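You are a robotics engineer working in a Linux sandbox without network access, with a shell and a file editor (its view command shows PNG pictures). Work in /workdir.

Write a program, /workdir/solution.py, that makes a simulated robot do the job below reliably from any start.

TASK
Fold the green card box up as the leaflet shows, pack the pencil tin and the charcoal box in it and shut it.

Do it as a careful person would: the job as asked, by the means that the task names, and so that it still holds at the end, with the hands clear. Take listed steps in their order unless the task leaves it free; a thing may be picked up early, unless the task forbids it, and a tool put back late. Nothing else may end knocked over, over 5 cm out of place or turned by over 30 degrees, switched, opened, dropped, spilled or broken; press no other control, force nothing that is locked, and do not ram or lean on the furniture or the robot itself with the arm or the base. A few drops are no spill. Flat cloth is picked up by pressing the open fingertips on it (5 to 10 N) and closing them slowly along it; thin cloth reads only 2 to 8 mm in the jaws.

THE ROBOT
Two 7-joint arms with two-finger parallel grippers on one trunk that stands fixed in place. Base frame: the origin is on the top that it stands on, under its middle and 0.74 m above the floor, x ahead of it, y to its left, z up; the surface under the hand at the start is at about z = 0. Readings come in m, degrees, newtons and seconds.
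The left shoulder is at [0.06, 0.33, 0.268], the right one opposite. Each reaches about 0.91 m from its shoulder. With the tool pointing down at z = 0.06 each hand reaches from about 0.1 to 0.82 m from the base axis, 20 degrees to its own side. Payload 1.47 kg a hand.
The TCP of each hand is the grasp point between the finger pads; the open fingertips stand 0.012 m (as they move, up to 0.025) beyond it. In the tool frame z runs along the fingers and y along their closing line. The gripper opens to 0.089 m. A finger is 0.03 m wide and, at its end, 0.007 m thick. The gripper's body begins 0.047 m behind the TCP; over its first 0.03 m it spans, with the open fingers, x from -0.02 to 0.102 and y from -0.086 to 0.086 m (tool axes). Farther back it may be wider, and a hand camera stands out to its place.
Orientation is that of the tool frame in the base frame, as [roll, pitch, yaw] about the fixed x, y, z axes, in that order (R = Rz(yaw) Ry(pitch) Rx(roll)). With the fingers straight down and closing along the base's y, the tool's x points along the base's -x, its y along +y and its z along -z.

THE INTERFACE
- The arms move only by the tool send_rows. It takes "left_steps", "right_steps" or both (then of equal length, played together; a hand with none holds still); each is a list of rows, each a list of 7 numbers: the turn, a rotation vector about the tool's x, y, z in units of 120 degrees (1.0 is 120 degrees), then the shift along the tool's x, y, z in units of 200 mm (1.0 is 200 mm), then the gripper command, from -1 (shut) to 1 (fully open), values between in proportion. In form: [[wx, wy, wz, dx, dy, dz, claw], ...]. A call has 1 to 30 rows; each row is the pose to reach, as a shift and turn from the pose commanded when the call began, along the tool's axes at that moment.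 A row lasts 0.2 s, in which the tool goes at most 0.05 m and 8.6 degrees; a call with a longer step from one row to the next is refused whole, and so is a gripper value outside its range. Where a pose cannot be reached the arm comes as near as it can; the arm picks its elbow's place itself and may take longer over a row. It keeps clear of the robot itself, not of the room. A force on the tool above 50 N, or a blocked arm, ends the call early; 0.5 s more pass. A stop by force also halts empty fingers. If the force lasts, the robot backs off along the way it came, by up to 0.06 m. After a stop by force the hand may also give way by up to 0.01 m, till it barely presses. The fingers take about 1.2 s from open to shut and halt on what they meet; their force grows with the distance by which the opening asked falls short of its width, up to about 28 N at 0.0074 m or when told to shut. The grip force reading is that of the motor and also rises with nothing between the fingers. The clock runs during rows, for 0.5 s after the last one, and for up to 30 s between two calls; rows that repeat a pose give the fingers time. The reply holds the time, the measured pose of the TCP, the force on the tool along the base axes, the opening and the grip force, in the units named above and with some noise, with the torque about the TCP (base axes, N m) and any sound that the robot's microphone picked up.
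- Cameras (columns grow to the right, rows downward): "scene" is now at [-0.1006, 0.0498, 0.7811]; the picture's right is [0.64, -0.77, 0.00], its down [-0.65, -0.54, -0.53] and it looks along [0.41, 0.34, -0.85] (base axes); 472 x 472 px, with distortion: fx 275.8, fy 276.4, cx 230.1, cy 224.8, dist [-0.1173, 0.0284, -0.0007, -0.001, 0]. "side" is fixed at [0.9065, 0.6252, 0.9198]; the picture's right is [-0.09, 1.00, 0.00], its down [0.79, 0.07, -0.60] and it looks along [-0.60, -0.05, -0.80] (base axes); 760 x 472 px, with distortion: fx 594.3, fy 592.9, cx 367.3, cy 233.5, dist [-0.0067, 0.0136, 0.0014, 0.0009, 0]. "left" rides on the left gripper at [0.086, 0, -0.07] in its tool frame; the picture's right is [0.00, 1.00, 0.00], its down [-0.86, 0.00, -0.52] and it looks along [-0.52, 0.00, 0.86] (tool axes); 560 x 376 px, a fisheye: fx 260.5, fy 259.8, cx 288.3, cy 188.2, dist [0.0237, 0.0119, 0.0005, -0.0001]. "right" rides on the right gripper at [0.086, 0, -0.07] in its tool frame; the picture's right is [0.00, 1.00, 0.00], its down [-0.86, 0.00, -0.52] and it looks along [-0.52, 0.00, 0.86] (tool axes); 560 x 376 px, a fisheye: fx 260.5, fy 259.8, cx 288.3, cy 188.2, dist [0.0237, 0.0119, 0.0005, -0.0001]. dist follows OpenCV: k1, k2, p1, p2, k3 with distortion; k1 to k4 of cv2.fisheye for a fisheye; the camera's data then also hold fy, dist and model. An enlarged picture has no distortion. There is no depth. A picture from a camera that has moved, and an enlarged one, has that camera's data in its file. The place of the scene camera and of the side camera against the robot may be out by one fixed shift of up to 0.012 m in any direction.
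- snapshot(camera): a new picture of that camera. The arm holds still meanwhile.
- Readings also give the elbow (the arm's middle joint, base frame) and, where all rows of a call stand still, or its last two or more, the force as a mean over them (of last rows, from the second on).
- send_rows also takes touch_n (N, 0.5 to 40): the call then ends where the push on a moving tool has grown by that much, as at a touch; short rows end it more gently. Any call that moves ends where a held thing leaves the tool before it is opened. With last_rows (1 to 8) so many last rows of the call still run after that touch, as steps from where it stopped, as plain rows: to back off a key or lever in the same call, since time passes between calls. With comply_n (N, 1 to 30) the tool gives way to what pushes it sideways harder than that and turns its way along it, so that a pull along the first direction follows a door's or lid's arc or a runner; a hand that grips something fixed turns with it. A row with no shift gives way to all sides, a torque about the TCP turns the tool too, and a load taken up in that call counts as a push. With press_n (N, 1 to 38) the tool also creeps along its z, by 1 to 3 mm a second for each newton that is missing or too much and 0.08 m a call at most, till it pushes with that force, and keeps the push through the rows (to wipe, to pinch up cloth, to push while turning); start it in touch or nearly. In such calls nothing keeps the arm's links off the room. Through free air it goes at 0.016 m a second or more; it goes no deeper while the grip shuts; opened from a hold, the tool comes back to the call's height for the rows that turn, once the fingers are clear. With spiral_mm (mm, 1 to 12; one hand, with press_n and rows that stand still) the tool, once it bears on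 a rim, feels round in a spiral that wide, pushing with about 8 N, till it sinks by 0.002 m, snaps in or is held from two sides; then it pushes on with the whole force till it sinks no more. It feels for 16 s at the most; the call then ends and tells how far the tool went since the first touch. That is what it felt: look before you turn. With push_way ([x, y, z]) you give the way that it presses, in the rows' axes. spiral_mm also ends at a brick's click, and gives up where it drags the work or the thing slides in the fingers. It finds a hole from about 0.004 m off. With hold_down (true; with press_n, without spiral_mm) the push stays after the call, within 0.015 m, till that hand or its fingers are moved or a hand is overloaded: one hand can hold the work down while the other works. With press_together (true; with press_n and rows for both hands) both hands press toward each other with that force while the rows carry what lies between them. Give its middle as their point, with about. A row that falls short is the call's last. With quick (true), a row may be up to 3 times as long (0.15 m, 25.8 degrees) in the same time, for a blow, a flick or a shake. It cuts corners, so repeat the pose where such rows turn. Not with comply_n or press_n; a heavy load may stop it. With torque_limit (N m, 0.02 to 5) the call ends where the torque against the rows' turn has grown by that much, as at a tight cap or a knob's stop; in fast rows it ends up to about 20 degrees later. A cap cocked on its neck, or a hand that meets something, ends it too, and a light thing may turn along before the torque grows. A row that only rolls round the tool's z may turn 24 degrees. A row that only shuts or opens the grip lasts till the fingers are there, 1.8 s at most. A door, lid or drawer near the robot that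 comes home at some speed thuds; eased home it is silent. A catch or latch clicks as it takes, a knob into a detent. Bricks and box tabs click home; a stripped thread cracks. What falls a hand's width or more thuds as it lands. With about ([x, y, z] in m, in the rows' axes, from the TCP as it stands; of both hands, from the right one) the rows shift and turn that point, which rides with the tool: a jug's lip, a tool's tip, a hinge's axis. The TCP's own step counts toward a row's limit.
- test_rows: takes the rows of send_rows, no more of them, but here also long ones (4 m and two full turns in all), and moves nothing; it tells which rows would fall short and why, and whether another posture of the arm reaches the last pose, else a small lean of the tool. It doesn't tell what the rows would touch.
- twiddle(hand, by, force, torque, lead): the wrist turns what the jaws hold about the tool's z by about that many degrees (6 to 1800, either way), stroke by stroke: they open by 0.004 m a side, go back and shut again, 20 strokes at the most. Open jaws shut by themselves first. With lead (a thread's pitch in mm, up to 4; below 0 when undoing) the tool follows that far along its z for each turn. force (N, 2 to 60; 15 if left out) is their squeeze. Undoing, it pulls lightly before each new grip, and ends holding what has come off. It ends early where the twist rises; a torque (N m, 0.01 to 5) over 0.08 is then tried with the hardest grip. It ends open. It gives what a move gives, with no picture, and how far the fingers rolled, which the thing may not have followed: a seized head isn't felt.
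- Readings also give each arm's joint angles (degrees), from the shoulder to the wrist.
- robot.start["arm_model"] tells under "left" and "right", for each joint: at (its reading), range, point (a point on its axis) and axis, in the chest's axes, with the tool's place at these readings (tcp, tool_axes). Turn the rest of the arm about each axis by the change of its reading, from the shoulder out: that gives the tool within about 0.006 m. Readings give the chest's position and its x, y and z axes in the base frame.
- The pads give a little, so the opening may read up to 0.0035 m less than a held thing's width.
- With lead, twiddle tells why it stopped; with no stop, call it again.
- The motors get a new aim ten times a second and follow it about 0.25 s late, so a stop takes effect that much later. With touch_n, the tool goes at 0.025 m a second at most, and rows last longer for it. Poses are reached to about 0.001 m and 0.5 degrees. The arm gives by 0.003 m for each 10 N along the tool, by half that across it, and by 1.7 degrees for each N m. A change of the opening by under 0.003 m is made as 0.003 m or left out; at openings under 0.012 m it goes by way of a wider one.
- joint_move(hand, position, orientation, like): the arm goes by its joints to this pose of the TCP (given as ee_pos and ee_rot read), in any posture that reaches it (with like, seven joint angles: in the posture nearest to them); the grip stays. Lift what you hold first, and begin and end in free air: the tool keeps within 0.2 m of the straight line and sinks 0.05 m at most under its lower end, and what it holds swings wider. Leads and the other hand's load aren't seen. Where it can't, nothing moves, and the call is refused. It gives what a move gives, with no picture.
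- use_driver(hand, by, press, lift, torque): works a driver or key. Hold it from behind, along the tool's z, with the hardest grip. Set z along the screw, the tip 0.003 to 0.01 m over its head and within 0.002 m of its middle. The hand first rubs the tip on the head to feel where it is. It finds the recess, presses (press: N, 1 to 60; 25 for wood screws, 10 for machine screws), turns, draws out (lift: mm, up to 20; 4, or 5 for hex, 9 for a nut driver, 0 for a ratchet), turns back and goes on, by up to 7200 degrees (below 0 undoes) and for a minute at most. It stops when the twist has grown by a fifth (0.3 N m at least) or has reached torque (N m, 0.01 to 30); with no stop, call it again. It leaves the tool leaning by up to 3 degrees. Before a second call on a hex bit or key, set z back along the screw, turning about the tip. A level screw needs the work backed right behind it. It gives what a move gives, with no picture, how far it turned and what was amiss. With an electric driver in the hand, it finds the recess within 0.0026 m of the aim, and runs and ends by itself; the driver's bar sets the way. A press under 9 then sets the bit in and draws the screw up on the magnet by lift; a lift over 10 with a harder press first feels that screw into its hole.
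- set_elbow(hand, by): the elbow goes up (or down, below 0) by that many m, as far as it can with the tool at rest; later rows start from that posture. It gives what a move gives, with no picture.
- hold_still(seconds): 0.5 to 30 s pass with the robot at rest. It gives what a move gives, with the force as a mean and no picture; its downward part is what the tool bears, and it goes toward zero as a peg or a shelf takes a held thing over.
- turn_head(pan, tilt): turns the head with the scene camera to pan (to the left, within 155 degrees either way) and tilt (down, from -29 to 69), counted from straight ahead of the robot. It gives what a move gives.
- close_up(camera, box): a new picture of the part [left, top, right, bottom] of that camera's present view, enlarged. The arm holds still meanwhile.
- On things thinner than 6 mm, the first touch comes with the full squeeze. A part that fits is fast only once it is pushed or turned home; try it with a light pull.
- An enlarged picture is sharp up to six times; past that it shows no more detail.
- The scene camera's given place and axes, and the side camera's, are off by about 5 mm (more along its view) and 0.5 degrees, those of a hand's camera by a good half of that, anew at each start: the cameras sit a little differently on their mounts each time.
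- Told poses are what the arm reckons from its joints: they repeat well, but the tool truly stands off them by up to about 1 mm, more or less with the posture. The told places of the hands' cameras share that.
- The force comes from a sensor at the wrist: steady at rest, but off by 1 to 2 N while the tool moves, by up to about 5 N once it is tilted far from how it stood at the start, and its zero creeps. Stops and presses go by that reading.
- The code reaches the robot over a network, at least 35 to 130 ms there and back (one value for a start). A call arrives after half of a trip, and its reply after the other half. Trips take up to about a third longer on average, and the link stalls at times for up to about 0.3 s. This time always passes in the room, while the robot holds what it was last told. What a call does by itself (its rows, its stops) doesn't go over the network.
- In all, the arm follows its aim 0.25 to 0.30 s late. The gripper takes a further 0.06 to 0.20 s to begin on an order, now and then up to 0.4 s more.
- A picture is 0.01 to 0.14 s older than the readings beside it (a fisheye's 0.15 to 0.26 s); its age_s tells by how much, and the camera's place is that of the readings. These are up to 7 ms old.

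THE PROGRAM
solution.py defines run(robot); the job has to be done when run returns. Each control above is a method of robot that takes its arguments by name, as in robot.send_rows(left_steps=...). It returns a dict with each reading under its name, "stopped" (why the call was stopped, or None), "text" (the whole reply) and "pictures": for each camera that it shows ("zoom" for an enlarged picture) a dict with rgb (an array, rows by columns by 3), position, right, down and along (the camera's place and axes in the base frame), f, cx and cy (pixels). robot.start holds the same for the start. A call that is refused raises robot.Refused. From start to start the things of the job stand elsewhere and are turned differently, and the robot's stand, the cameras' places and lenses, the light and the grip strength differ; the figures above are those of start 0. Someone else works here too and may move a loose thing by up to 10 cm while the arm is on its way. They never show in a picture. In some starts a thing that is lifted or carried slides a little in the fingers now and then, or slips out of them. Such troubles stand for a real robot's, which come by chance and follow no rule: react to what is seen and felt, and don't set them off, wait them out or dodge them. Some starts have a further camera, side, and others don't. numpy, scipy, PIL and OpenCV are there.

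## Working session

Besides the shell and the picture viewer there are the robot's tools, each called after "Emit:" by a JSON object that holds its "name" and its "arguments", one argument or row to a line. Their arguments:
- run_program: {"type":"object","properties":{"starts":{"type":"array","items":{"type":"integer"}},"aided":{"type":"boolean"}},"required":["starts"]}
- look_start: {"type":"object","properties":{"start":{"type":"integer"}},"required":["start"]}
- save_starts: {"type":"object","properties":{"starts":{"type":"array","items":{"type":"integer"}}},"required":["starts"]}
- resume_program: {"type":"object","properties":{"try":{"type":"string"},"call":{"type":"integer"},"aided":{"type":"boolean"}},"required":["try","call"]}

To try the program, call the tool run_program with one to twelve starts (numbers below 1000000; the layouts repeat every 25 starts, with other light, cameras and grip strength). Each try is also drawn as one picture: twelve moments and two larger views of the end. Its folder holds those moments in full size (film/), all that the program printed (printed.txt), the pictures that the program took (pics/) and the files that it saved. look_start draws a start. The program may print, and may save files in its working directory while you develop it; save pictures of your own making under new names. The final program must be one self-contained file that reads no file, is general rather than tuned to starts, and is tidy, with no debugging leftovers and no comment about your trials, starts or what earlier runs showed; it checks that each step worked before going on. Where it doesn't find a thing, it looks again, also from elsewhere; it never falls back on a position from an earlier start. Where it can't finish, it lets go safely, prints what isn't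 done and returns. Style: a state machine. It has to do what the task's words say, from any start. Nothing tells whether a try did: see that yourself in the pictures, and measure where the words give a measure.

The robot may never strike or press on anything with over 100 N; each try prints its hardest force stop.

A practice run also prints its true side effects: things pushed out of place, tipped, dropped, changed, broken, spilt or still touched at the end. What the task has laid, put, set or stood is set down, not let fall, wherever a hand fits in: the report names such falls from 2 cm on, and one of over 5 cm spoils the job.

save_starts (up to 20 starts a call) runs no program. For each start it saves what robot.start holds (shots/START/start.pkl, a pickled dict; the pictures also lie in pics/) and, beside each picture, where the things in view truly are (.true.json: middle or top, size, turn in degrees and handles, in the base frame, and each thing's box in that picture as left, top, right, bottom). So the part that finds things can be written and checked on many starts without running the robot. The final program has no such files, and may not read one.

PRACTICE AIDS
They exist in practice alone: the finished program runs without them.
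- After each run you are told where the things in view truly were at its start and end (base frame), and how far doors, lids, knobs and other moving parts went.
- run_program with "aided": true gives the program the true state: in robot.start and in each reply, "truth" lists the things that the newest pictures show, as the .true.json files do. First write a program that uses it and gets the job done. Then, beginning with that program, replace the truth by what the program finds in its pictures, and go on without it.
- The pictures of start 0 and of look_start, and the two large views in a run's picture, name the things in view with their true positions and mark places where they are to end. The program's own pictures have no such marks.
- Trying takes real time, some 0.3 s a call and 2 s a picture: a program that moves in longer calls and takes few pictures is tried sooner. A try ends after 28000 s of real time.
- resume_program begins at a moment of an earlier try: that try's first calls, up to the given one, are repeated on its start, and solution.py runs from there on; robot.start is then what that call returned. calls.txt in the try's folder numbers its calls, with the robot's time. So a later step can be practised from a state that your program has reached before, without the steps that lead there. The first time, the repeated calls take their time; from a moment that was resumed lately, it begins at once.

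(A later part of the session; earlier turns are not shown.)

```bash
cd /workdir; cat src/70_job.py dev.py stub.py lg.sh fake.py p_test.py
```

```text
# ---------------------------------------------------------------------------------- the state machine

STEPS = (("right side", "left side"), ("right back ear", "left back ear"), ("right front ear", "left front ear"),
         ("front wall",), ("right wing", "left wing"), ("flap",), ("back wall",), ("pencil tin",), ("charcoal box",), ("lid",))
GOOD_ANGLES = {"side": (85, 95), "ear": (78, 100), "wing": (88, 104), "flap": (45, 80), "back wall": (32, 75),
               "front wall": (84, 95), "wall top": (78, 98), "inner wall": (84, 102), "lid": (87, 100)}
TRIES = 6


class Job:
    """Each state is a method that does its part and returns the next state."""

    def __init__(self, robot):
        self.arms = Arms(robot)
        self.eyes = Eyes(self.arms)
        self.hands = Hands(self.arms, self.eyes)
        self.done, self.station, self.obstacle = set(), None, None
        self.failures, self.moves = 0, 0

    def remaining(self):
        return [names for group in STEPS if (names := [name for name in group if name not in self.done])]

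    def survey(self):
        self.eyes.survey()
        return self.choose

    def choose(self):
        """Picks the next step and where to do it."""
        if not self.remaining():
            return self.finish
        now, *later = self.remaining()
        eyes = self.eyes
        self.station = find_station(self.arms.room, eyes.angles, eyes.loose(), place_of(eyes.box()), now, sum(later, []))
        self.obstacle = next((name for name, place in eyes.loose().items() if self.station.room_for(name, place[None])[0] < 0.01), None)
        if (self.obstacle or len(self.station.route) > 1) and self.hands.release():
            eyes.look_at_box()
            return self.choose
        if self.obstacle:
            return self.clear
        if len(self.station.route) > 1:
            return self.shift_box
        return self.pack if self.station.name in ITEMS else self.crease

    def clear(self):
        """Puts a loose thing out of the way."""
        self.count_move()
        self.park(self.obstacle, HANDS)
        return self.choose

    def shift_box(self):
        self.count_move()
        if len(wall_grips(self.eyes.angles)):
            self.hands.slide(self.station.route)
            self.eyes.look_at_box()
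        else:
            self.hands.drag(self.station.route)
        return self.choose

    def crease(self):
        hands, station = self.hands, self.station
        kind = station.name.split()[-1]
        if station.name in ("back wall", "lid"):
            if hands.release():
                self.eyes.look_at_box()
                return self.choose
            (hands.lid if kind == "lid" else hands.back_wall)(station)
            return self.check
        if hands.hold(station):
            self.eyes.look_at_box()
        if norm(self.eyes.box()[:2, 3] - station.place[:2]) > 0.012:
            raise Failed("the box is not where it was")
        {"ear": hands.ear, "wall": hands.front_wall}.get(kind, hands.fold)(station)
        return self.check

    def check(self):
        """Looks whether the creases of the last step stand as they should."""
        name, result = self.station.name, self.station.stage.result
        self.eyes.look_at_box(result)
        for panel in (panel for panel in result if panel == name or name == "front wall" and "wall" in panel):
            low, high = GOOD_ANGLES.get(panel) or GOOD_ANGLES[panel.split()[-1]]
            if not low <= self.eyes.angles[panel] <= high:
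                raise Failed(f"the {panel} stands at {self.eyes.angles[panel]:.0f} degrees")
        return self.step_done(name)

    def pack(self):
        hands, name, hand = self.hands, self.station.name, self.station.hands[WORKING]
        if hands.release():
            self.eyes.look_at_box()
            return self.choose
        grasps = item_grasps(name, [0])[:2]
        if hands.grasp_room(name, hand, grasps, self.eyes.items[name][None]).max() < 0.004:
            self.count_move()
            self.park(name, [hand])
            return self.choose
        hands.pick(name, hand, grasps)
        target = self.eyes.box() @ shift(y=PACKED_Y[name], z=CARD)
        hands.put(name, hand, target @ tip(self.station.turns[0], (0, 0, 0.003), ITEMS[name][1]), 0.075)
        self.eyes.check_packed(name, place_of(target))
        return self.step_done(name)

    def park(self, name, takers):
        """Moves a loose thing to where it is in nobody's way and one of these hands can take it up."""
        hands, room, eyes = self.hands, self.arms.room, self.eyes
        start, grasps = eyes.items[name], item_grasps(name, (0, 15, -15, 30, -30))
        free = np.array([hands.grasp_room(name, hand, grasps, start[None])[0] for hand in HANDS])
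        if free.max() <= 0:
            raise Failed(f"no hand can get at the {name}")
        hand = HANDS[np.argmax(np.minimum(free, ENOUGH).max(1) + 0.001 * free[:, :6].max(1))]
        grasp = hands.pick(name, hand, grasps)
        places = np.array([(x, y, start[2] + turn) for x in np.arange(-0.2, 0.8, 0.03) for y in np.arange(-0.9, 0.9, 0.03)
                           for turn in range(0, 360, 30)])
        corners = apply(flat(places), rectangle(*ITEMS[name][:2]))
        places = places[np.minimum(room.on_table(corners), room.to_furniture(corners)).min(-1) > 0.03]
        places = places[in_parts(lambda part: hands.grasp_room(name, hand, grasp[None], part)[:, 0], places) > ENOUGH]
        takeable = [in_parts(lambda part: hands.grasp_room(name, taker, grasps[:2], part).max(1), places) for taker in takers]
        places = places[np.max(takeable, 0) > AMPLE]
        away = np.minimum(self.station.room_for(name, places), near_item(name, places, eyes.solid_points(without=name)))
        cost = norm((places - start) * [1, 1, 0]) + 0.0005 * abs(wrap(places[:, 2] - start[2])) + 3 * np.maximum(0.16 - away, 0)
        if not len(places) or away[np.argmin(cost)] < 0.025:
            raise Failed(f"found no place for the {name}")
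        hands.put(name, hand, flat(places[np.argmin(cost)]) @ grasp, 0.04)
        eyes.remember(name, places[np.argmin(cost)])

    def count_move(self):
        self.moves += 1
        if self.moves > 25:
            raise Failed("things don't come to lie where they should")

    def step_done(self, name):
        self.done.add(name)
        self.failures = self.moves = 0
        return self.choose

    def recover(self):
        """After a failure: hands off, then a fresh look at everything."""
        self.let_go()
        if self.arms.room is None:
            return self.survey
        self.eyes.look_at_box(self.station.stage.result if self.station else {})
        return self.choose

    def let_go(self):
        arms = self.arms
        if hand := arms.loaded:
            arms.loaded = None
            if arms.width(hand) > 0.02:
                arms.move(hand, shift(z=0.02 - arms.pose(hand)[2, 3]) @ arms.pose(hand), step=0.005, touch_n=3)
        for hand in HANDS:
            if not self.hands.holding or hand != self.hands.holding[0]:
                arms.aim[hand] = arms.pose(hand)
                if arms.reading[f"{hand}_grip_force"] > 10 and arms.width(hand) > 0.0005:
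                    arms.grip(hand, arms.width(hand) + 0.015)
                arms.lift(hand, 0.12)
        self.hands.release()
        self.eyes.tie(None)
        arms.busy = None

    def finish(self):
        self.let_go()


def run(robot):
    job = Job(robot)
    state = job.survey
    while state:
        try:
            state = state()
        except Failed as failure:
            print(f"Trouble: {failure}.")
            job.failures += 1
            state = job.recover if job.failures < TRIES else job.finish if job.failures == TRIES else None
    missing = sum(job.remaining(), [])
    print(f"Not done: {', '.join(missing)}." if missing else "The box is folded, packed and shut.")
"""development wrapper: logging, aided eyes, pickles for resuming"""
import sys,os,pickle,time,inspect,traceback
sys.path.insert(0,'/workdir')
import numpy as np, sol
from sol import *
from geo import boxpose
np.set_printoptions(precision=3,suppress=True,linewidth=250)
TH={}; N=[0]; JOB=[None]; T0=time.time()
NAME={'lid flap':'flap','right lid wing':'right wing','left lid wing':'left wing'}
def note(r):
    for t in r.get('truth') or []: TH[t['name'].replace('green card box ','')]=t
def true_angles(): return {NAME.get(n,n):t['now'] for n,t in TH.items() if 'now' in t}
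def true_place():
    c,a=boxpose(TH); y=TH['green card box']['yaw']; a=np.degrees(a)
    return np.array([*c,y+np.clip(wrap(a-y),-.5,.5)])
def pl(t): return np.array([*t['centre'][:2],t['yaw']])
ab=lambda n:''.join(w[0] for w in n.split()).upper()
last={}
def changed():
    out=[]
    for n,v in sorted(true_angles().items()):
        if abs(v-last.get(n,0))>0.9: out.append(f'{ab(n)}={v:.0f}'); last[n]=v
    return ' '.join(out)
def st(p): return f"({p[0]*1000:.0f},{p[1]*1000:.0f},{p[2]:.1f})"
_call=Arms.call
def call(self,control,**k):
    r=_call(self,control,**k); N[0]+=1; note(r)
    fr=[f for f in inspect.stack(0) if f.filename.endswith('sol.py')]
    who=[f for f in fr if f.function not in('call','move','wait','grip','lift','follow','arrive','shot','straighten')]
    tag='<'.join(f.function for f in who[:2])+f':{who[0].lineno}' if who else ''
    h=[x for x in HANDS if x+'_steps' in k]; s=f"  {N[0]} t={self.reading['time']:.0f} {control[:4]} {tag}"
    if h: LAST[0]=h[0]
    h=LAST[0]; j=JOB[0]
    if j and j.eyes.place is not None and control in('send_rows','hold_still'):
        Bi=np.linalg.inv(j.eyes.box()); M=self.pose(h); w=self.width(h); t=apply(Bi@M,[tip_offset(w)])[0]*1000
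        el=norm(posture(h,M,w)[0]-self.balls(h)[0]).max()*1000
        s+=f" {h[0]} tip={np.round(t,1)} F={np.round(Bi[:3,:3]@self.force(h),1)} w={w*1000:.1f}"+(f" el={el:.0f}" if el>40 else '')
        if self.busy and self.busy!=h: s+=f" O={np.round(Bi[:3,:3]@self.force(self.busy)).astype(int)}"
    if TH: s+=' '+changed()
    for kk in r:
        if 'out of reach' in kk or kk=='heard': s+=f' !!{kk[:30]} {str(r[kk])[:30]}'
    if r.get('stopped') and 'as much as' not in r['stopped']: s+=' STOP '+r['stopped'][11:90]
    print(s); return r
LAST=['left']
Arms.call=call
def keep(shot,kind,eyes,**extra):
    pickle.dump(dict(picture=shot.picture,balls=shot.balls,hand=shot.hand,truth=dict(TH),kind=kind,place=place_of(eyes.box()) if eyes.place is not None else None,angles=dict(eyes.angles),reading={k:v for k,v in eyes.arms.reading.items() if k not in('pictures','text','truth')},**extra),open(f'shot_{N[0]:03d}.pkl','wb'))
class TrueEyes(Eyes):
    def survey(self):
        from offl import nominal_room
        c=TH['green card box']['centre']; s=1 if (c[1]<0 or c[0]<0.1) else 0
        self.arms.room=nominal_room(s,TH,None); self.place=true_place(); self.items={n:pl(TH[n]) for n in ITEMS}
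        keep(self.shot('scene'),'scene',self)
        pts=apply(self.box(),card_points(self.angles,0.05)); h=HANDS
        for rolls in((-100,-50),(-25,25),(50,100)):
            shot=self.view(pts,h,rolls); h=[shot.hand]; keep(shot,'calib',self)
        self.mounts[shot.hand]=1; self.place=true_place()
    def look_at_box(self,result={}):
        shot=self.view(apply(self.box(),card_points({**self.angles,**result},0.05))); keep(shot,'box',self,result=result)
        hand=self.tied[0] if self.tied else None
        self.tied=None; self.place=true_place(); self.tie(hand); self.angles.update(true_angles())
        for n in self.loose(): self.items[n]=pl(TH[n])
    def look_at_item(self,name,hand):
        shot=self.view(apply(flat(self.items[name]),rim(rectangle(*ITEMS[name]),0.02)[0]),[hand]); keep(shot,'item',self,name=name)
        self.items[name]=pl(TH[name])
    def check_packed(self,name,place):
        shot=self.view(apply(flat(place),rim(rectangle(*ITEMS[name]),0.02)[0])); keep(shot,'packed',self,name=name)
        print('PACKED',name,st(place_of(np.linalg.inv(flat(true_place()))@flat(pl(TH[name])))),TH[name]['centre'][2],TH[name]['tilt'])
        self.place=true_place()
def dump(job,state):
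    a=job.arms; keepers=(a.robot,a.reading); a.robot=None; a.reading={k:v for k,v in a.reading.items() if k!='pictures'}
    pickle.dump((job,state.__name__,N[0],dict(TH)),open(f'job_{N[0]:03d}.pkl','wb')); a.robot,a.reading=keepers
def main(robot,eyes=None,resume=None,until=None,tries=None,hook=None):
    note(robot.start)
    if eyes: sol.Eyes=eyes
    if resume:
        job,name,N[0],th=pickle.load(open(resume,'rb')); TH.update({**th,**TH}); job.arms.robot=robot; state=getattr(job,name)
    else: job=Job(robot); state=job.survey
    JOB[0]=job
    if hook: state=hook(job) or state
    while state:
        name=state.__name__; S=job.station
        if name=='choose': dump(job,state)
        elif S and name in('crease','pack','shift_box','clear'):
            print(f"# {N[0]} t={job.arms.reading['time']:.0f} {name} {job.obstacle or ''} [{S.name}] v{[x.needs[0].points[0].tolist() for x in STAGES[S.name]].index(S.stage.needs[0].points[0].tolist())} by {S.hands[1]} room={S.room*1000:.0f} at {st(place_of(job.eyes.box()))}"+(f" -> {st(S.place)}" if len(S.route)>1 else ''))
        if until and until in job.done: break
        try:
            t=time.process_time(); state=state()
            if name=='check': print('# OK',S.name,{ab(n):round(job.eyes.angles[n]) for n in S.stage.result})
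        except Failed as f:
            print(f'# TROUBLE at {N[0]} in {name}:',f); job.failures+=1
            state=job.recover if job.failures<(tries or TRIES) else job.finish if job.failures==(tries or TRIES) else None
        except Exception:
            print('# CRASH',traceback.format_exc()[-900:]); break
    print('# END missing',sum(job.remaining(),[]),f"t={job.arms.reading['time']:.0f} calls={N[0]} wall={time.time()-T0:.0f}")
def quiet(robot,**k):
    """full log to a file, only the headlines to the report"""
    import io,contextlib
    with open('log.txt','w',buffering=1) as f, contextlib.redirect_stdout(f): main(robot,**k)
    L=[l.strip() for l in open('log.txt') if l.startswith(('# TROUBLE','# END','# CRASH'))]
    print('\n'.join(L[-5:]))
import sys; sys.path.insert(0,'/workdir')
import dev
def run(robot): dev.quiet(robot,eyes=dev.TrueEyes,tries=3)
#!/bin/bash
# lg.sh run from to : calls of a log; lg.sh run : headlines
if [ -z "$2" ]; then grep '^#' /workdir/runs/$1/log.txt | sed 's/ room=/ r/; s/^# //' | cut -c1-130; else awk -v a=$2 -v b=$3 '{n=($1=="#")?last:$1; last=n; if(n>=a&&n<=b) print}' /workdir/runs/$1/log.txt | sed 's/  */ /g; s/ send / /; s/<crease//; s/\[ /[/g; s/ \]/]/g' | cut -c1-${4:-150}; fi
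"""kinematic stand-in for the robot, to catch plain bugs"""
import sys,pickle,os; sys.path.insert(0,'/workdir')
import dev; from dev import *; from geo import truth
class Fake:
    class Refused(Exception): pass
    def __init__(s,n):
        s.start=pickle.load(open(f'shots/{n}/start.pkl','rb')); s.start['truth']=list(truth(n).values()); s.r={k:v for k,v in s.start.items() if k not in('pictures','truth')}
        s.M={h:pose(Rotation.from_euler('xyz',s.r[h+'_ee_rot'],degrees=True).as_matrix(),s.r[h+'_ee_pos']) for h in HANDS}
    def hold_still(s,seconds): return dict(s.r)
    def joint_move(s,hand,like,**k): s.r[hand+'_joint angles']=like; return dict(s.r)
    def snapshot(s,camera): return dict(s.r,pictures=s.start['pictures'])
    def send_rows(s,**k):
        for h in HANDS:
            if h+'_steps' in k:
                R=np.array(k[h+'_steps']); P=[s.M[h]]+[s.M[h]@pose(spin(r[:3]*120),r[3:6]*.2) for r in R]
                for a,b in zip(P,P[1:]): assert gap(a,b)[0]<.05 and gap(a,b)[1]<8.6,gap(a,b)
                q=np.array(s.r[h+'_joint angles'])*MIRROR[h]
                for M in P: q=solve(h,M,q)
                s.r[h+'_joint angles']=q*MIRROR[h]
                M=s.M[h]=P[-1]; w=(R[-1,6]+1)*.0445; s.r['time']+=.2*len(R)+.6
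                who=[f.function for f in inspect.stack(0)]
                if w<.001 and 'take_wall' in who: w=.003
                if w<.001 and ('pick' in who or 'put' in who): w=.04
                F=[0,0,26] if 'press_n' in k else [0,0,0]
                if 'fold' in who or 'front_wall' in who: F=s.M[h][:3,1]*5*np.sign(dot(s.M[h][:3,1],M[:3,3]-apply(JOB[0].eyes.box(),[(0,.235*('wing' in JOB[0].station.name),0)])[0]))
                s.r.update({h+'_ee_pos':M[:3,3],h+'_ee_rot':Rotation.from_matrix(M[:3,:3]).as_euler('xyz',degrees=True),h+'_gripper_width':w,h+'_elbow':posture(h,M,w)[0][2],h+'_ft_force':F})
        return dict(s.r)
class E(TrueEyes):
    def look_at_box(self,result={}):
        self.view(apply(self.box(),card_points({**self.angles,**result},0.05))); self.angles.update(result)
    def look_at_item(self,name,hand): self.view(apply(flat(self.items[name]),rim(rectangle(*ITEMS[name]),0.02)[0]),[hand])
    def check_packed(self,n,p): pass
r=Fake(int(sys.argv[1])); os.makedirs('/tmp/fk',exist_ok=True); os.chdir('/tmp/fk'); dev.main(r,eyes=E,tries=2)
from offl import *
G=[['right side','left side'],['right back ear','left back ear'],['right front ear','left front ear'],['front wall'],['right wing','left wing'],['flap'],['back wall'],['pencil tin'],['charcoal box'],['lid']]
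for s in [int(a) for a in sys.argv[1:]] or ALL:
    room,th=world(s); t0=time.time(); p=pl(th['green card box']); ang={n:0 for n in PANELS}
    items={n:pl(th[n]) for n in ITEMS}; f=(lambda p:f"({p[0]*100:.0f},{p[1]*100:.0f},{p[2]:.0f})") if s in(1,4,5) else st
    line=f'{s} {f(p)}'; n=0
    try:
      for k,grp in enumerate(G):
        names=list(grp); items.pop(names[0],0)
        while names:
            S=find_station(room,ang,items,p,names,sum(G[k+1:],[])); names.remove(S.name)
            if len(S.route)>1: line+=' >'+f(S.place); n+=1
            line+=' '+''.join(w[0] for w in S.name.split()).upper()+S.hands[1][0]+"'"*STAGES[S.name].index(S.stage)+(f'{S.room*1000:.0f}' if S.room<0.02 else '')
            for m in list(items):
                if near_items(S.card,{m:items[m]},S.route).min()<0.015: line+='!'+m[0]; items.pop(m)
            p=S.place; ang.update(S.stage.result)
    except Failed as e: line+=' FAILED '+str(e)
    print(line,f'n={n} {time.time()-t0:.0f}s',flush=True)
```

```bash
cd /workdir; for s in 0 6 7 10; do echo "== $s"; ./lg.sh 066_start$s; done; cat offl.py geo.py
```

```text
== 0
10 t=17 shift_box  [right side] v0 by left r24 at (382,464,138.7) -> (382,514,138.7)
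19 t=36 crease  [right side] v0 by left r24 at (383,504,140.2)
OK right side {'RS': 87}
51 t=107 shift_box  [left side] v0 by left r24 at (386,501,137.9) -> (366,521,137.9)
59 t=127 crease  [left side] v0 by left r24 at (365,522,138.2)
OK left side {'LS': 87}
82 t=182 crease  [left back ear] v0 by left r24 at (356,527,141.3)
OK left back ear {'LBE': 85}
110 t=241 shift_box  [right back ear] v0 by left r24 at (358,525,142.5) -> (384,505,132.8)
121 t=268 crease  [right back ear] v0 by left r24 at (385,506,133.5)
OK right back ear {'RBE': 84}
143 t=314 crease  [right front ear] v0 by left r24 at (386,506,132.5)
TROUBLE at 146 in crease: the left arm finds nowhere to rest
152 t=358 crease  [right front ear] v0 by left r24 at (386,504,132.5)
OK right front ear {'RFE': 86}
170 t=401 crease  [left front ear] v0 by left r24 at (385,504,133.5)
OK left front ear {'LFE': 85}
186 t=433 clear pencil tin [front wall] v0 by left r11 at (385,503,132.8)
203 t=472 crease  [front wall] v0 by left r11 at (385,503,132.8)
OK front wall {'FW': 90, 'WT': 82, 'IW': 97, 'RS': 90, 'RFE': 90, 'LS': 90, 'LFE': 90}
241 t=561 shift_box  [right wing] v0 by left r24 at (382,502,132.5) -> (462,622,140.0)
251 t=584 crease  [right wing] v0 by left r24 at (462,623,139.8)
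OK right wing {'RW': 91}
276 t=647 crease  [left wing] v0 by left r15 at (471,617,138.5)
OK left wing {'LW': 92}
313 t=742 shift_box  [flap] v0 by left r24 at (458,623,140.5) -> (238,283,-17.0)
328 t=792 crease  [flap] v0 by left r24 at (238,284,-17.1)
OK flap {'F': 60}
355 t=844 crease  [back wall] v0 by left r19 at (237,283,-17.2)
361 t=852 crease  [back wall] v0 by left r19 at (237,282,-17.5)
TROUBLE at 382 in check: the back wall stands at 17 degrees
387 t=918 clear charcoal box [back wall] v0 by left r24 at (204,220,-23.2)
TROUBLE at 394 in clear: the fingers came down on the charcoal box
399 t=936 clear charcoal box [back wall] v0 by left r24 at (204,222,-23.8)
TROUBLE at 406 in clear: the right arm finds no clear way
END missing ['back wall', 'pencil tin', 'charcoal box', 'lid'] t=963 calls=410 wall=1044
== 6
10 t=16 shift_box  [right side] v0 by left r24 at (297,447,127.1) -> (317,417,127.1)
19 t=34 crease  [right side] v0 by left r23 at (321,423,125.7)
TROUBLE at 21 in crease: the right arm was stopped: stopped in row 6 (right hand): the force on the tool passed its limit at 50 N 
26 t=46 clear pencil tin [right side] v0 by left r20 at (336,470,110.8)
TROUBLE at 37 in clear: the right arm was stopped: stopped in row 4 (right hand): the force on the tool passed its limit at 56 N (
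45 t=82 crease  [right side] v0 by left r19 at (336,466,110.3)
TROUBLE at 48 in crease: the right arm was stopped: stopped in row 8 (right hand): the force on the tool passed its limit at 54 N 
END missing ['right side', 'left side', 'right back ear', 'left back ear', 'right front ear', 'left front ear', 'front wall', 'rig
== 7
9 t=18 clear pencil tin [right side] v0 by left r24 at (320,384,133.2) -> (410,464,133.2)
TROUBLE at 19 in clear: found no place for the pencil tin
27 t=59 shift_box  [right side] v0 by left r24 at (320,384,133.2) -> (400,474,133.2)
37 t=89 crease  [right side] v0 by left r24 at (373,427,133.3)
TROUBLE at 37 in crease: the left arm finds nowhere to rest
41 t=99 crease  [right side] v0 by left r24 at (373,427,133.3)
OK right side {'RS': 87}
69 t=167 shift_box  [left side] v0 by left r24 at (377,423,131.0) -> (417,469,131.0)
80 t=192 crease  [left side] v0 by left r24 at (417,469,130.5)
OK left side {'LS': 90}
105 t=258 crease  [right back ear] v0 by left r24 at (411,474,133.0)
OK right back ear {'RBE': 85}
126 t=304 crease  [left back ear] v0 by left r24 at (412,472,132.5)
OK left back ear {'LBE': 84}
136 t=330 crease  [right front ear] v0 by left r24 at (412,473,132.9)
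OK right front ear {'RFE': 85}
156 t=372 crease  [left front ear] v0 by left r24 at (411,472,133.5)
OK left front ear {'LFE': 84}
172 t=411 shift_box  [front wall] v0 by left r24 at (409,471,133.0) -> (389,471,133.0)
180 t=428 crease  [front wall] v0 by left r24 at (389,471,132.9)
TROUBLE at 205 in crease: the inner wall doesn't come home
212 t=504 crease  [front wall] v0 by left r24 at (387,471,133.2)
TROUBLE at 229 in crease: the inner wall doesn't come home
235 t=544 crease  [front wall] v0 by left r24 at (386,469,133.3)
TROUBLE at 253 in crease: the inner wall doesn't come home
END missing ['front wall', 'right wing', 'left wing', 'flap', 'back wall', 'pencil tin', 'charcoal box', 'lid'] t=582 calls=257 wa
== 10
12 t=20 crease  [right side] v0 by left r24 at (368,472,167.7)
OK right side {'RS': 88}
34 t=75 crease  [left side] v0 by left r24 at (377,470,166.1)
OK left side {'LS': 88}
49 t=112 crease  [left back ear] v0 by left r24 at (370,472,168.1)
OK left back ear {'LBE': 85}
75 t=168 shift_box  [right back ear] v0 by left r24 at (368,470,168.5) -> (408,510,176.0)
83 t=189 crease  [right back ear] v0 by left r24 at (408,509,175.5)
OK right back ear {'RBE': 84}
101 t=234 crease  [right front ear] v0 by left r23 at (409,510,176.2)
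TROUBLE at 121 in check: the right front ear stands at 102 degrees
128 t=292 crease  [right front ear] v0 by left r24 at (409,508,176.5)
OK right front ear {'RFE': 89}
146 t=334 crease  [left front ear] v0 by left r24 at (409,507,176.5)
OK left front ear {'LFE': 84}
156 t=359 crease  [front wall] v0 by left r24 at (409,507,176.2)
OK front wall {'FW': 89, 'WT': 85, 'IW': 94, 'RS': 90, 'RFE': 90, 'LS': 90, 'LFE': 90}
181 t=426 crease  [left wing] v0 by left r24 at (409,507,176.5)
TROUBLE at 185 in crease: the right arm was stopped: stopped in row 5 (right hand): the arm was blocked (hand on the other arm); t
190 t=439 crease  [left wing] v0 by left r24 at (408,506,176.5)
OK left wing {'LW': 93}
212 t=493 crease  [right wing] v0 by left r12 at (403,507,177.5)
OK right wing {'RW': 92}
227 t=532 crease  [flap] v0 by right r14 at (415,507,175.7)
TROUBLE at 232 in crease: the left arm finds no clear way
237 t=568 crease  [flap] v0 by right r14 at (414,506,175.8)
TROUBLE at 238 in crease: the left arm finds no clear way
243 t=597 crease  [flap] v0 by right r14 at (414,506,175.8)
TROUBLE at 244 in crease: the left arm finds no clear way
END missing ['flap', 'back wall', 'pencil tin', 'charcoal box', 'lid'] t=620 calls=246 wall=729
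import sys,glob,time,pickle; sys.path.insert(0,'/workdir')
from sol import *
from geo import truth
np.set_printoptions(precision=3,suppress=True,linewidth=200)
ALL=sorted(int(p.split('/')[-2]) for p in glob.glob('/workdir/shots/*/start.pkl'))
def pl(t): return np.array([*t['centre'][:2],t['yaw']])
def nominal_table(s):
    if s%25 in(1,4,5): return flat((-0.12,0,-90))
    return flat((0.06,0.33,-135))@shift(0,-0.088)
def nominal_room(s,th,st):
    tb=nominal_table(s); L=flat(pl(th['leaflet']))
    P=[apply(L,rectangle(.42,.193)),apply(flat(pl(th['green card box'])),rectangle(.27,.37))]
    P+=[apply(flat(pl(th[n])),rectangle(*ITEMS[n][:2])) for n in ITEMS]+[SHOULDER[h]+rectangle(.12,.12) for h in HANDS]
    x,y,_=coordinates(np.linalg.inv(tb),np.vstack(P))
    return Room(tb,(x.min(),x.max()),max(y.max(),0.75),L)
def world(s):
    th=truth(s); return nominal_room(s,th,None),th
def st(p): d=p[:2]-[0.06,0.33]; return f"(s{(d[0]+d[1])*70.7:.0f} t{(d[0]-d[1])*70.7:.0f} {p[2]:.0f})"
import json,glob,pickle,numpy as np
def truth(s):
    th={}
    for f in glob.glob(f'shots/{s}/pics/*.true.json'):
        for t in json.load(open(f))['things']: th[t['name'].replace('green card box ','')]=t
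    return th
def boxpose(th):
    a=np.radians(th['green card box']['yaw'])
    # refine yaw from pivots
    ps=[('right side','left side',0),('right front ear','left front ear',0),('right back ear','left back ear',0),('back wall','inner wall',np.pi/2)]
    v=0
    for p,q,o in ps:
        if p in th and q in th:
            for k in ('pivot','centre'):
                d=np.array(th[p][k][:2])-th[q][k][:2]
                v=v+complex(*d)*np.exp(-1j*o)
    if v!=0: a=np.angle(v)
    return np.array(th['green card box']['centre'][:2]),a
if __name__=='__main__':
    acc={}
    for s in sorted(int(p.split('/')[1]) for p in glob.glob('shots/*/start.pkl')):
        th=truth(s); c,a=boxpose(th)
        R=np.array([[np.cos(a),np.sin(a)],[-np.sin(a),np.cos(a)]])
        for n,t in th.items():
            if 'moves' in t or n=='inside':
                for k in ('centre','pivot','top'):
                    if k in t: acc.setdefault((n,k),[]).append(R@(np.array(t[k][:2])-c))
                if 'handles' in t: acc.setdefault((n,'handle'),[]).append(R@(np.array(t['handles'][0][:2])-c))
                if 'axis' in t: acc.setdefault((n,'axis'),[]).append(R@(np.array(t['axis'][:2]))/1000)
    for k in sorted(acc): print(k,len(acc[k]),np.round(np.mean(acc[k],0)*1000,1),np.round(np.std(acc[k],0)*1000,1))
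```

```bash
cd /workdir; ./lg.sh 066_start0 355 384 170; grep -n "def back" -A32 steps.py | cut -c1-220
```

```text
 355 t=844 snap view<check:927 
# OK flap {'F': 60}
# 355 t=844 crease [back wall] v0 by left room=19 at (237,283,-17.2)
 356 t=846 release:981 r tip=[0.7 190.6 77.] F=[0.3 0.5 -0.6] w=0.0 
 357 t=847 hold release:982 r tip=[0.8 190.7 79.3] F=[0.4 0.4 -0.3] w=0.0 
 358 t=849 release:982 r tip=[1.2 195.9 111.2] F=[0.3 0.4 -0.3] w=0.0 
 359 t=851 travel<view:806 l tip=[96.9 41.3 208.3] F=[0.1 0.7 -0.5] w=29.7 
 360 t=852 join travel<view:806 
 361 t=852 snap view:927 
# 361 t=852 crease [back wall] v0 by left room=19 at (237,282,-17.5)
 362 t=855 travel<take_wall:806 r tip=[-13.8 -70.7 106.2] F=[0.1 0.4 0.3] w=34.3 
 363 t=858 travel<take_wall:806 r tip=[-1.5 -77.9 90.4] F=[0. 0.5 0.5] w=34.3 el=43 
 364 t=859 join travel<take_wall:806 
 365 t=862 take_wall<back_wall:1189 r tip=[0.1 -78.6 29.4] F=[0.1 0.3 0.6] w=34.3 
 366 t=864 take_wall<back_wall:1192 r tip=[0.1 -78.5 29.] F=[0.1 0.3 0.8] w=9.5 IW=98
 367 t=866 travel<back_wall:806 l tip=[75.5 223.4 146.9] F=[-0.1 0.9 0.] w=0.0 O=[0 0 1] 
 368 t=868 travel<back_wall:806 l tip=[0.7 359.6 99.2] F=[0.4 0.3 0.1] w=0.0 el=67 O=[0 0 1] 
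 369 t=870 join travel<back_wall:806 
 370 t=871 back_wall:1139 r tip=[-0. -73.4 32.3] F=[0. 0.3 0.] w=9.5 BW=-2
 371 t=874 back_wall:1140 l tip=[-0.3 280. 15.4] F=[-0.1 1.7 0.7] w=0.0 O=[0 -1 0] F=64
 372 t=875 back_wall:1141 r tip=[0. -78.5 29.4] F=[0.4 -0.3 0.3] w=9.5 F=66 L=8
 373 t=882 back_wall:1144 l tip=[-0.2 142.3 52.7] F=[-0.2 2.2 0.6] w=0.0 O=[0 -2 0] BW=10 F=59 L=71
 374 t=884 back_wall:1144 l tip=[0.6 105.4 43.7] F=[-3.2 21.3 8.3] w=0.0 O=[1 -18 8] BW=29 F=61 FW=90 LBE=158 LW=107 L=108 RBE=158 RW=107
 375 t=893 hold back_wall:1145 l tip=[1.2 104.7 44.4] F=[-1.7 19.6 9.8] w=0.0 O=[2 -19 8] F=62
 376 t=896 back_wall:1146 l tip=[-0.5 260.4 119.8] F=[0. 0.3 0.5] w=0.0 O=[0 0 1] F=60 FW=90 LBE=94 LS=89 LW=92 L=61 RBE=94
 377 t=898 leave_wall<back_wall:1199 r tip=[0.3 -78.8 30.] F=[0.4 0.1 0.7] w=34.3 IW=96
 378 t=899 leave_wall<back_wall:1200 r tip=[0. -79.4 95.6] F=[0.2 0.1 0.6] w=34.7 RW=91
 379 t=909 give_way<travel:791 r tip=[-7.1 -138.2 174.8] F=[0.2 0.4 0.6] w=34.3 BW=12
 380 t=912 travel<view:806 l tip=[14.3 47.5 144.5] F=[0.6 0.9 -0.1] w=0.0 el=115 BW=17 L=87
 381 t=913 join travel<view:806 L=85
 382 t=913 snap view<check:927 
# TROUBLE at 382 in check: the back wall stands at 17 degrees
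 383 t=914 let_go<recover:1445 l tip=[22.3 113.8 145.2] F=[0.4 0.8 0.] w=0.0 
 384 t=915 let_go<recover:1445 r tip=[13.8 -72.6 174.8] F=[-0. 0.3 0.6] w=34.7 
```

```bash
cd /workdir; grep -n "def " steps.py; sed -n '/def backwall/,/^def [a-z]*2/p' steps.py | head -60 | cut -c1-240; ls runs | tail -30
```

```text
6:    def B(s):
9:    def F(s,h): return np.array(s.last[h+'_ft_force'])
10:def hold(b,h,B,x,y,head,tilt,F=26,high=0.09,k=0.35):
19:def unhold(b,up=0.09):
23:def track(b,B):
26:def fold(b,h,B,Hb,L,TH,cam,w=0.06,tilt=4.5,pre=0.011,out=0.012,high=0.08,first=28,dwell=8,leave=True,goal=None,slide=0):
44:    def ang():
53:def ear(b,h,B,sx,sy,TH,R,r=0.042,z=0.010,high=0.075,dwell=5):
56:    def P(t,o=0.0015,z=z):
65:def nudge(b,h,B,sx,y,R,high=0.075):
69:def front(b,h,B,cam=1,w=0.04,pre=0.011,first=48):
92:def pinch(b,h,B,cam=1):
96:    def AB(u,z,uB=0.002,zB=0.025): return A(u,z,np.degrees(np.arctan2(z-zB,uB-u)),np.hypot(z-zB,uB-u))
110:def seat(b,h,B,cam=1,F=18):
116:def fold2(b,h,B,Hb,L,cam,goal,w=0.04,tilt2=None,tilt=4.5,pre=0.011,out=0.012,high=0.08,dwell=8,slide=0):
138:    def ang():
145:def raise_back(b,B,F='left',K='right',cam=180):
156:def shut(b,B,F='left',K='right',cam=180):
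157:    def jaws(U,V):
164:    def lid(lam,d,n=0.0015): return np.array([0.0815-d*sin(lam)+n*cos(lam),0.0509+d*cos(lam)+n*sin(lam)])
167:    def hold(lam,dirn,r):
184:def shut2(b,B,F='left',K='right'):
185:    def face(y,z,tilt): return (B@tip(Rz(90)@Ry(-tilt)@down(180),[0,y,z],0,x=-0.015),0)
188:    def P(be,lam,d):
191:    def along(*path):
047_start10
048_start10
049_start10
050_start10
051_start10
052_start10
053_start10
054_start10
055_start10
056_start10
057_start14
057_start4
057_start5
058_start22
059_start22
060_start22
061_start13
062_start0
062_start10
062_start13
062_start6
063_start0
063_start10
064_start0
065_start10
065_start13
066_start0
066_start10
066_start6
066_start7
```

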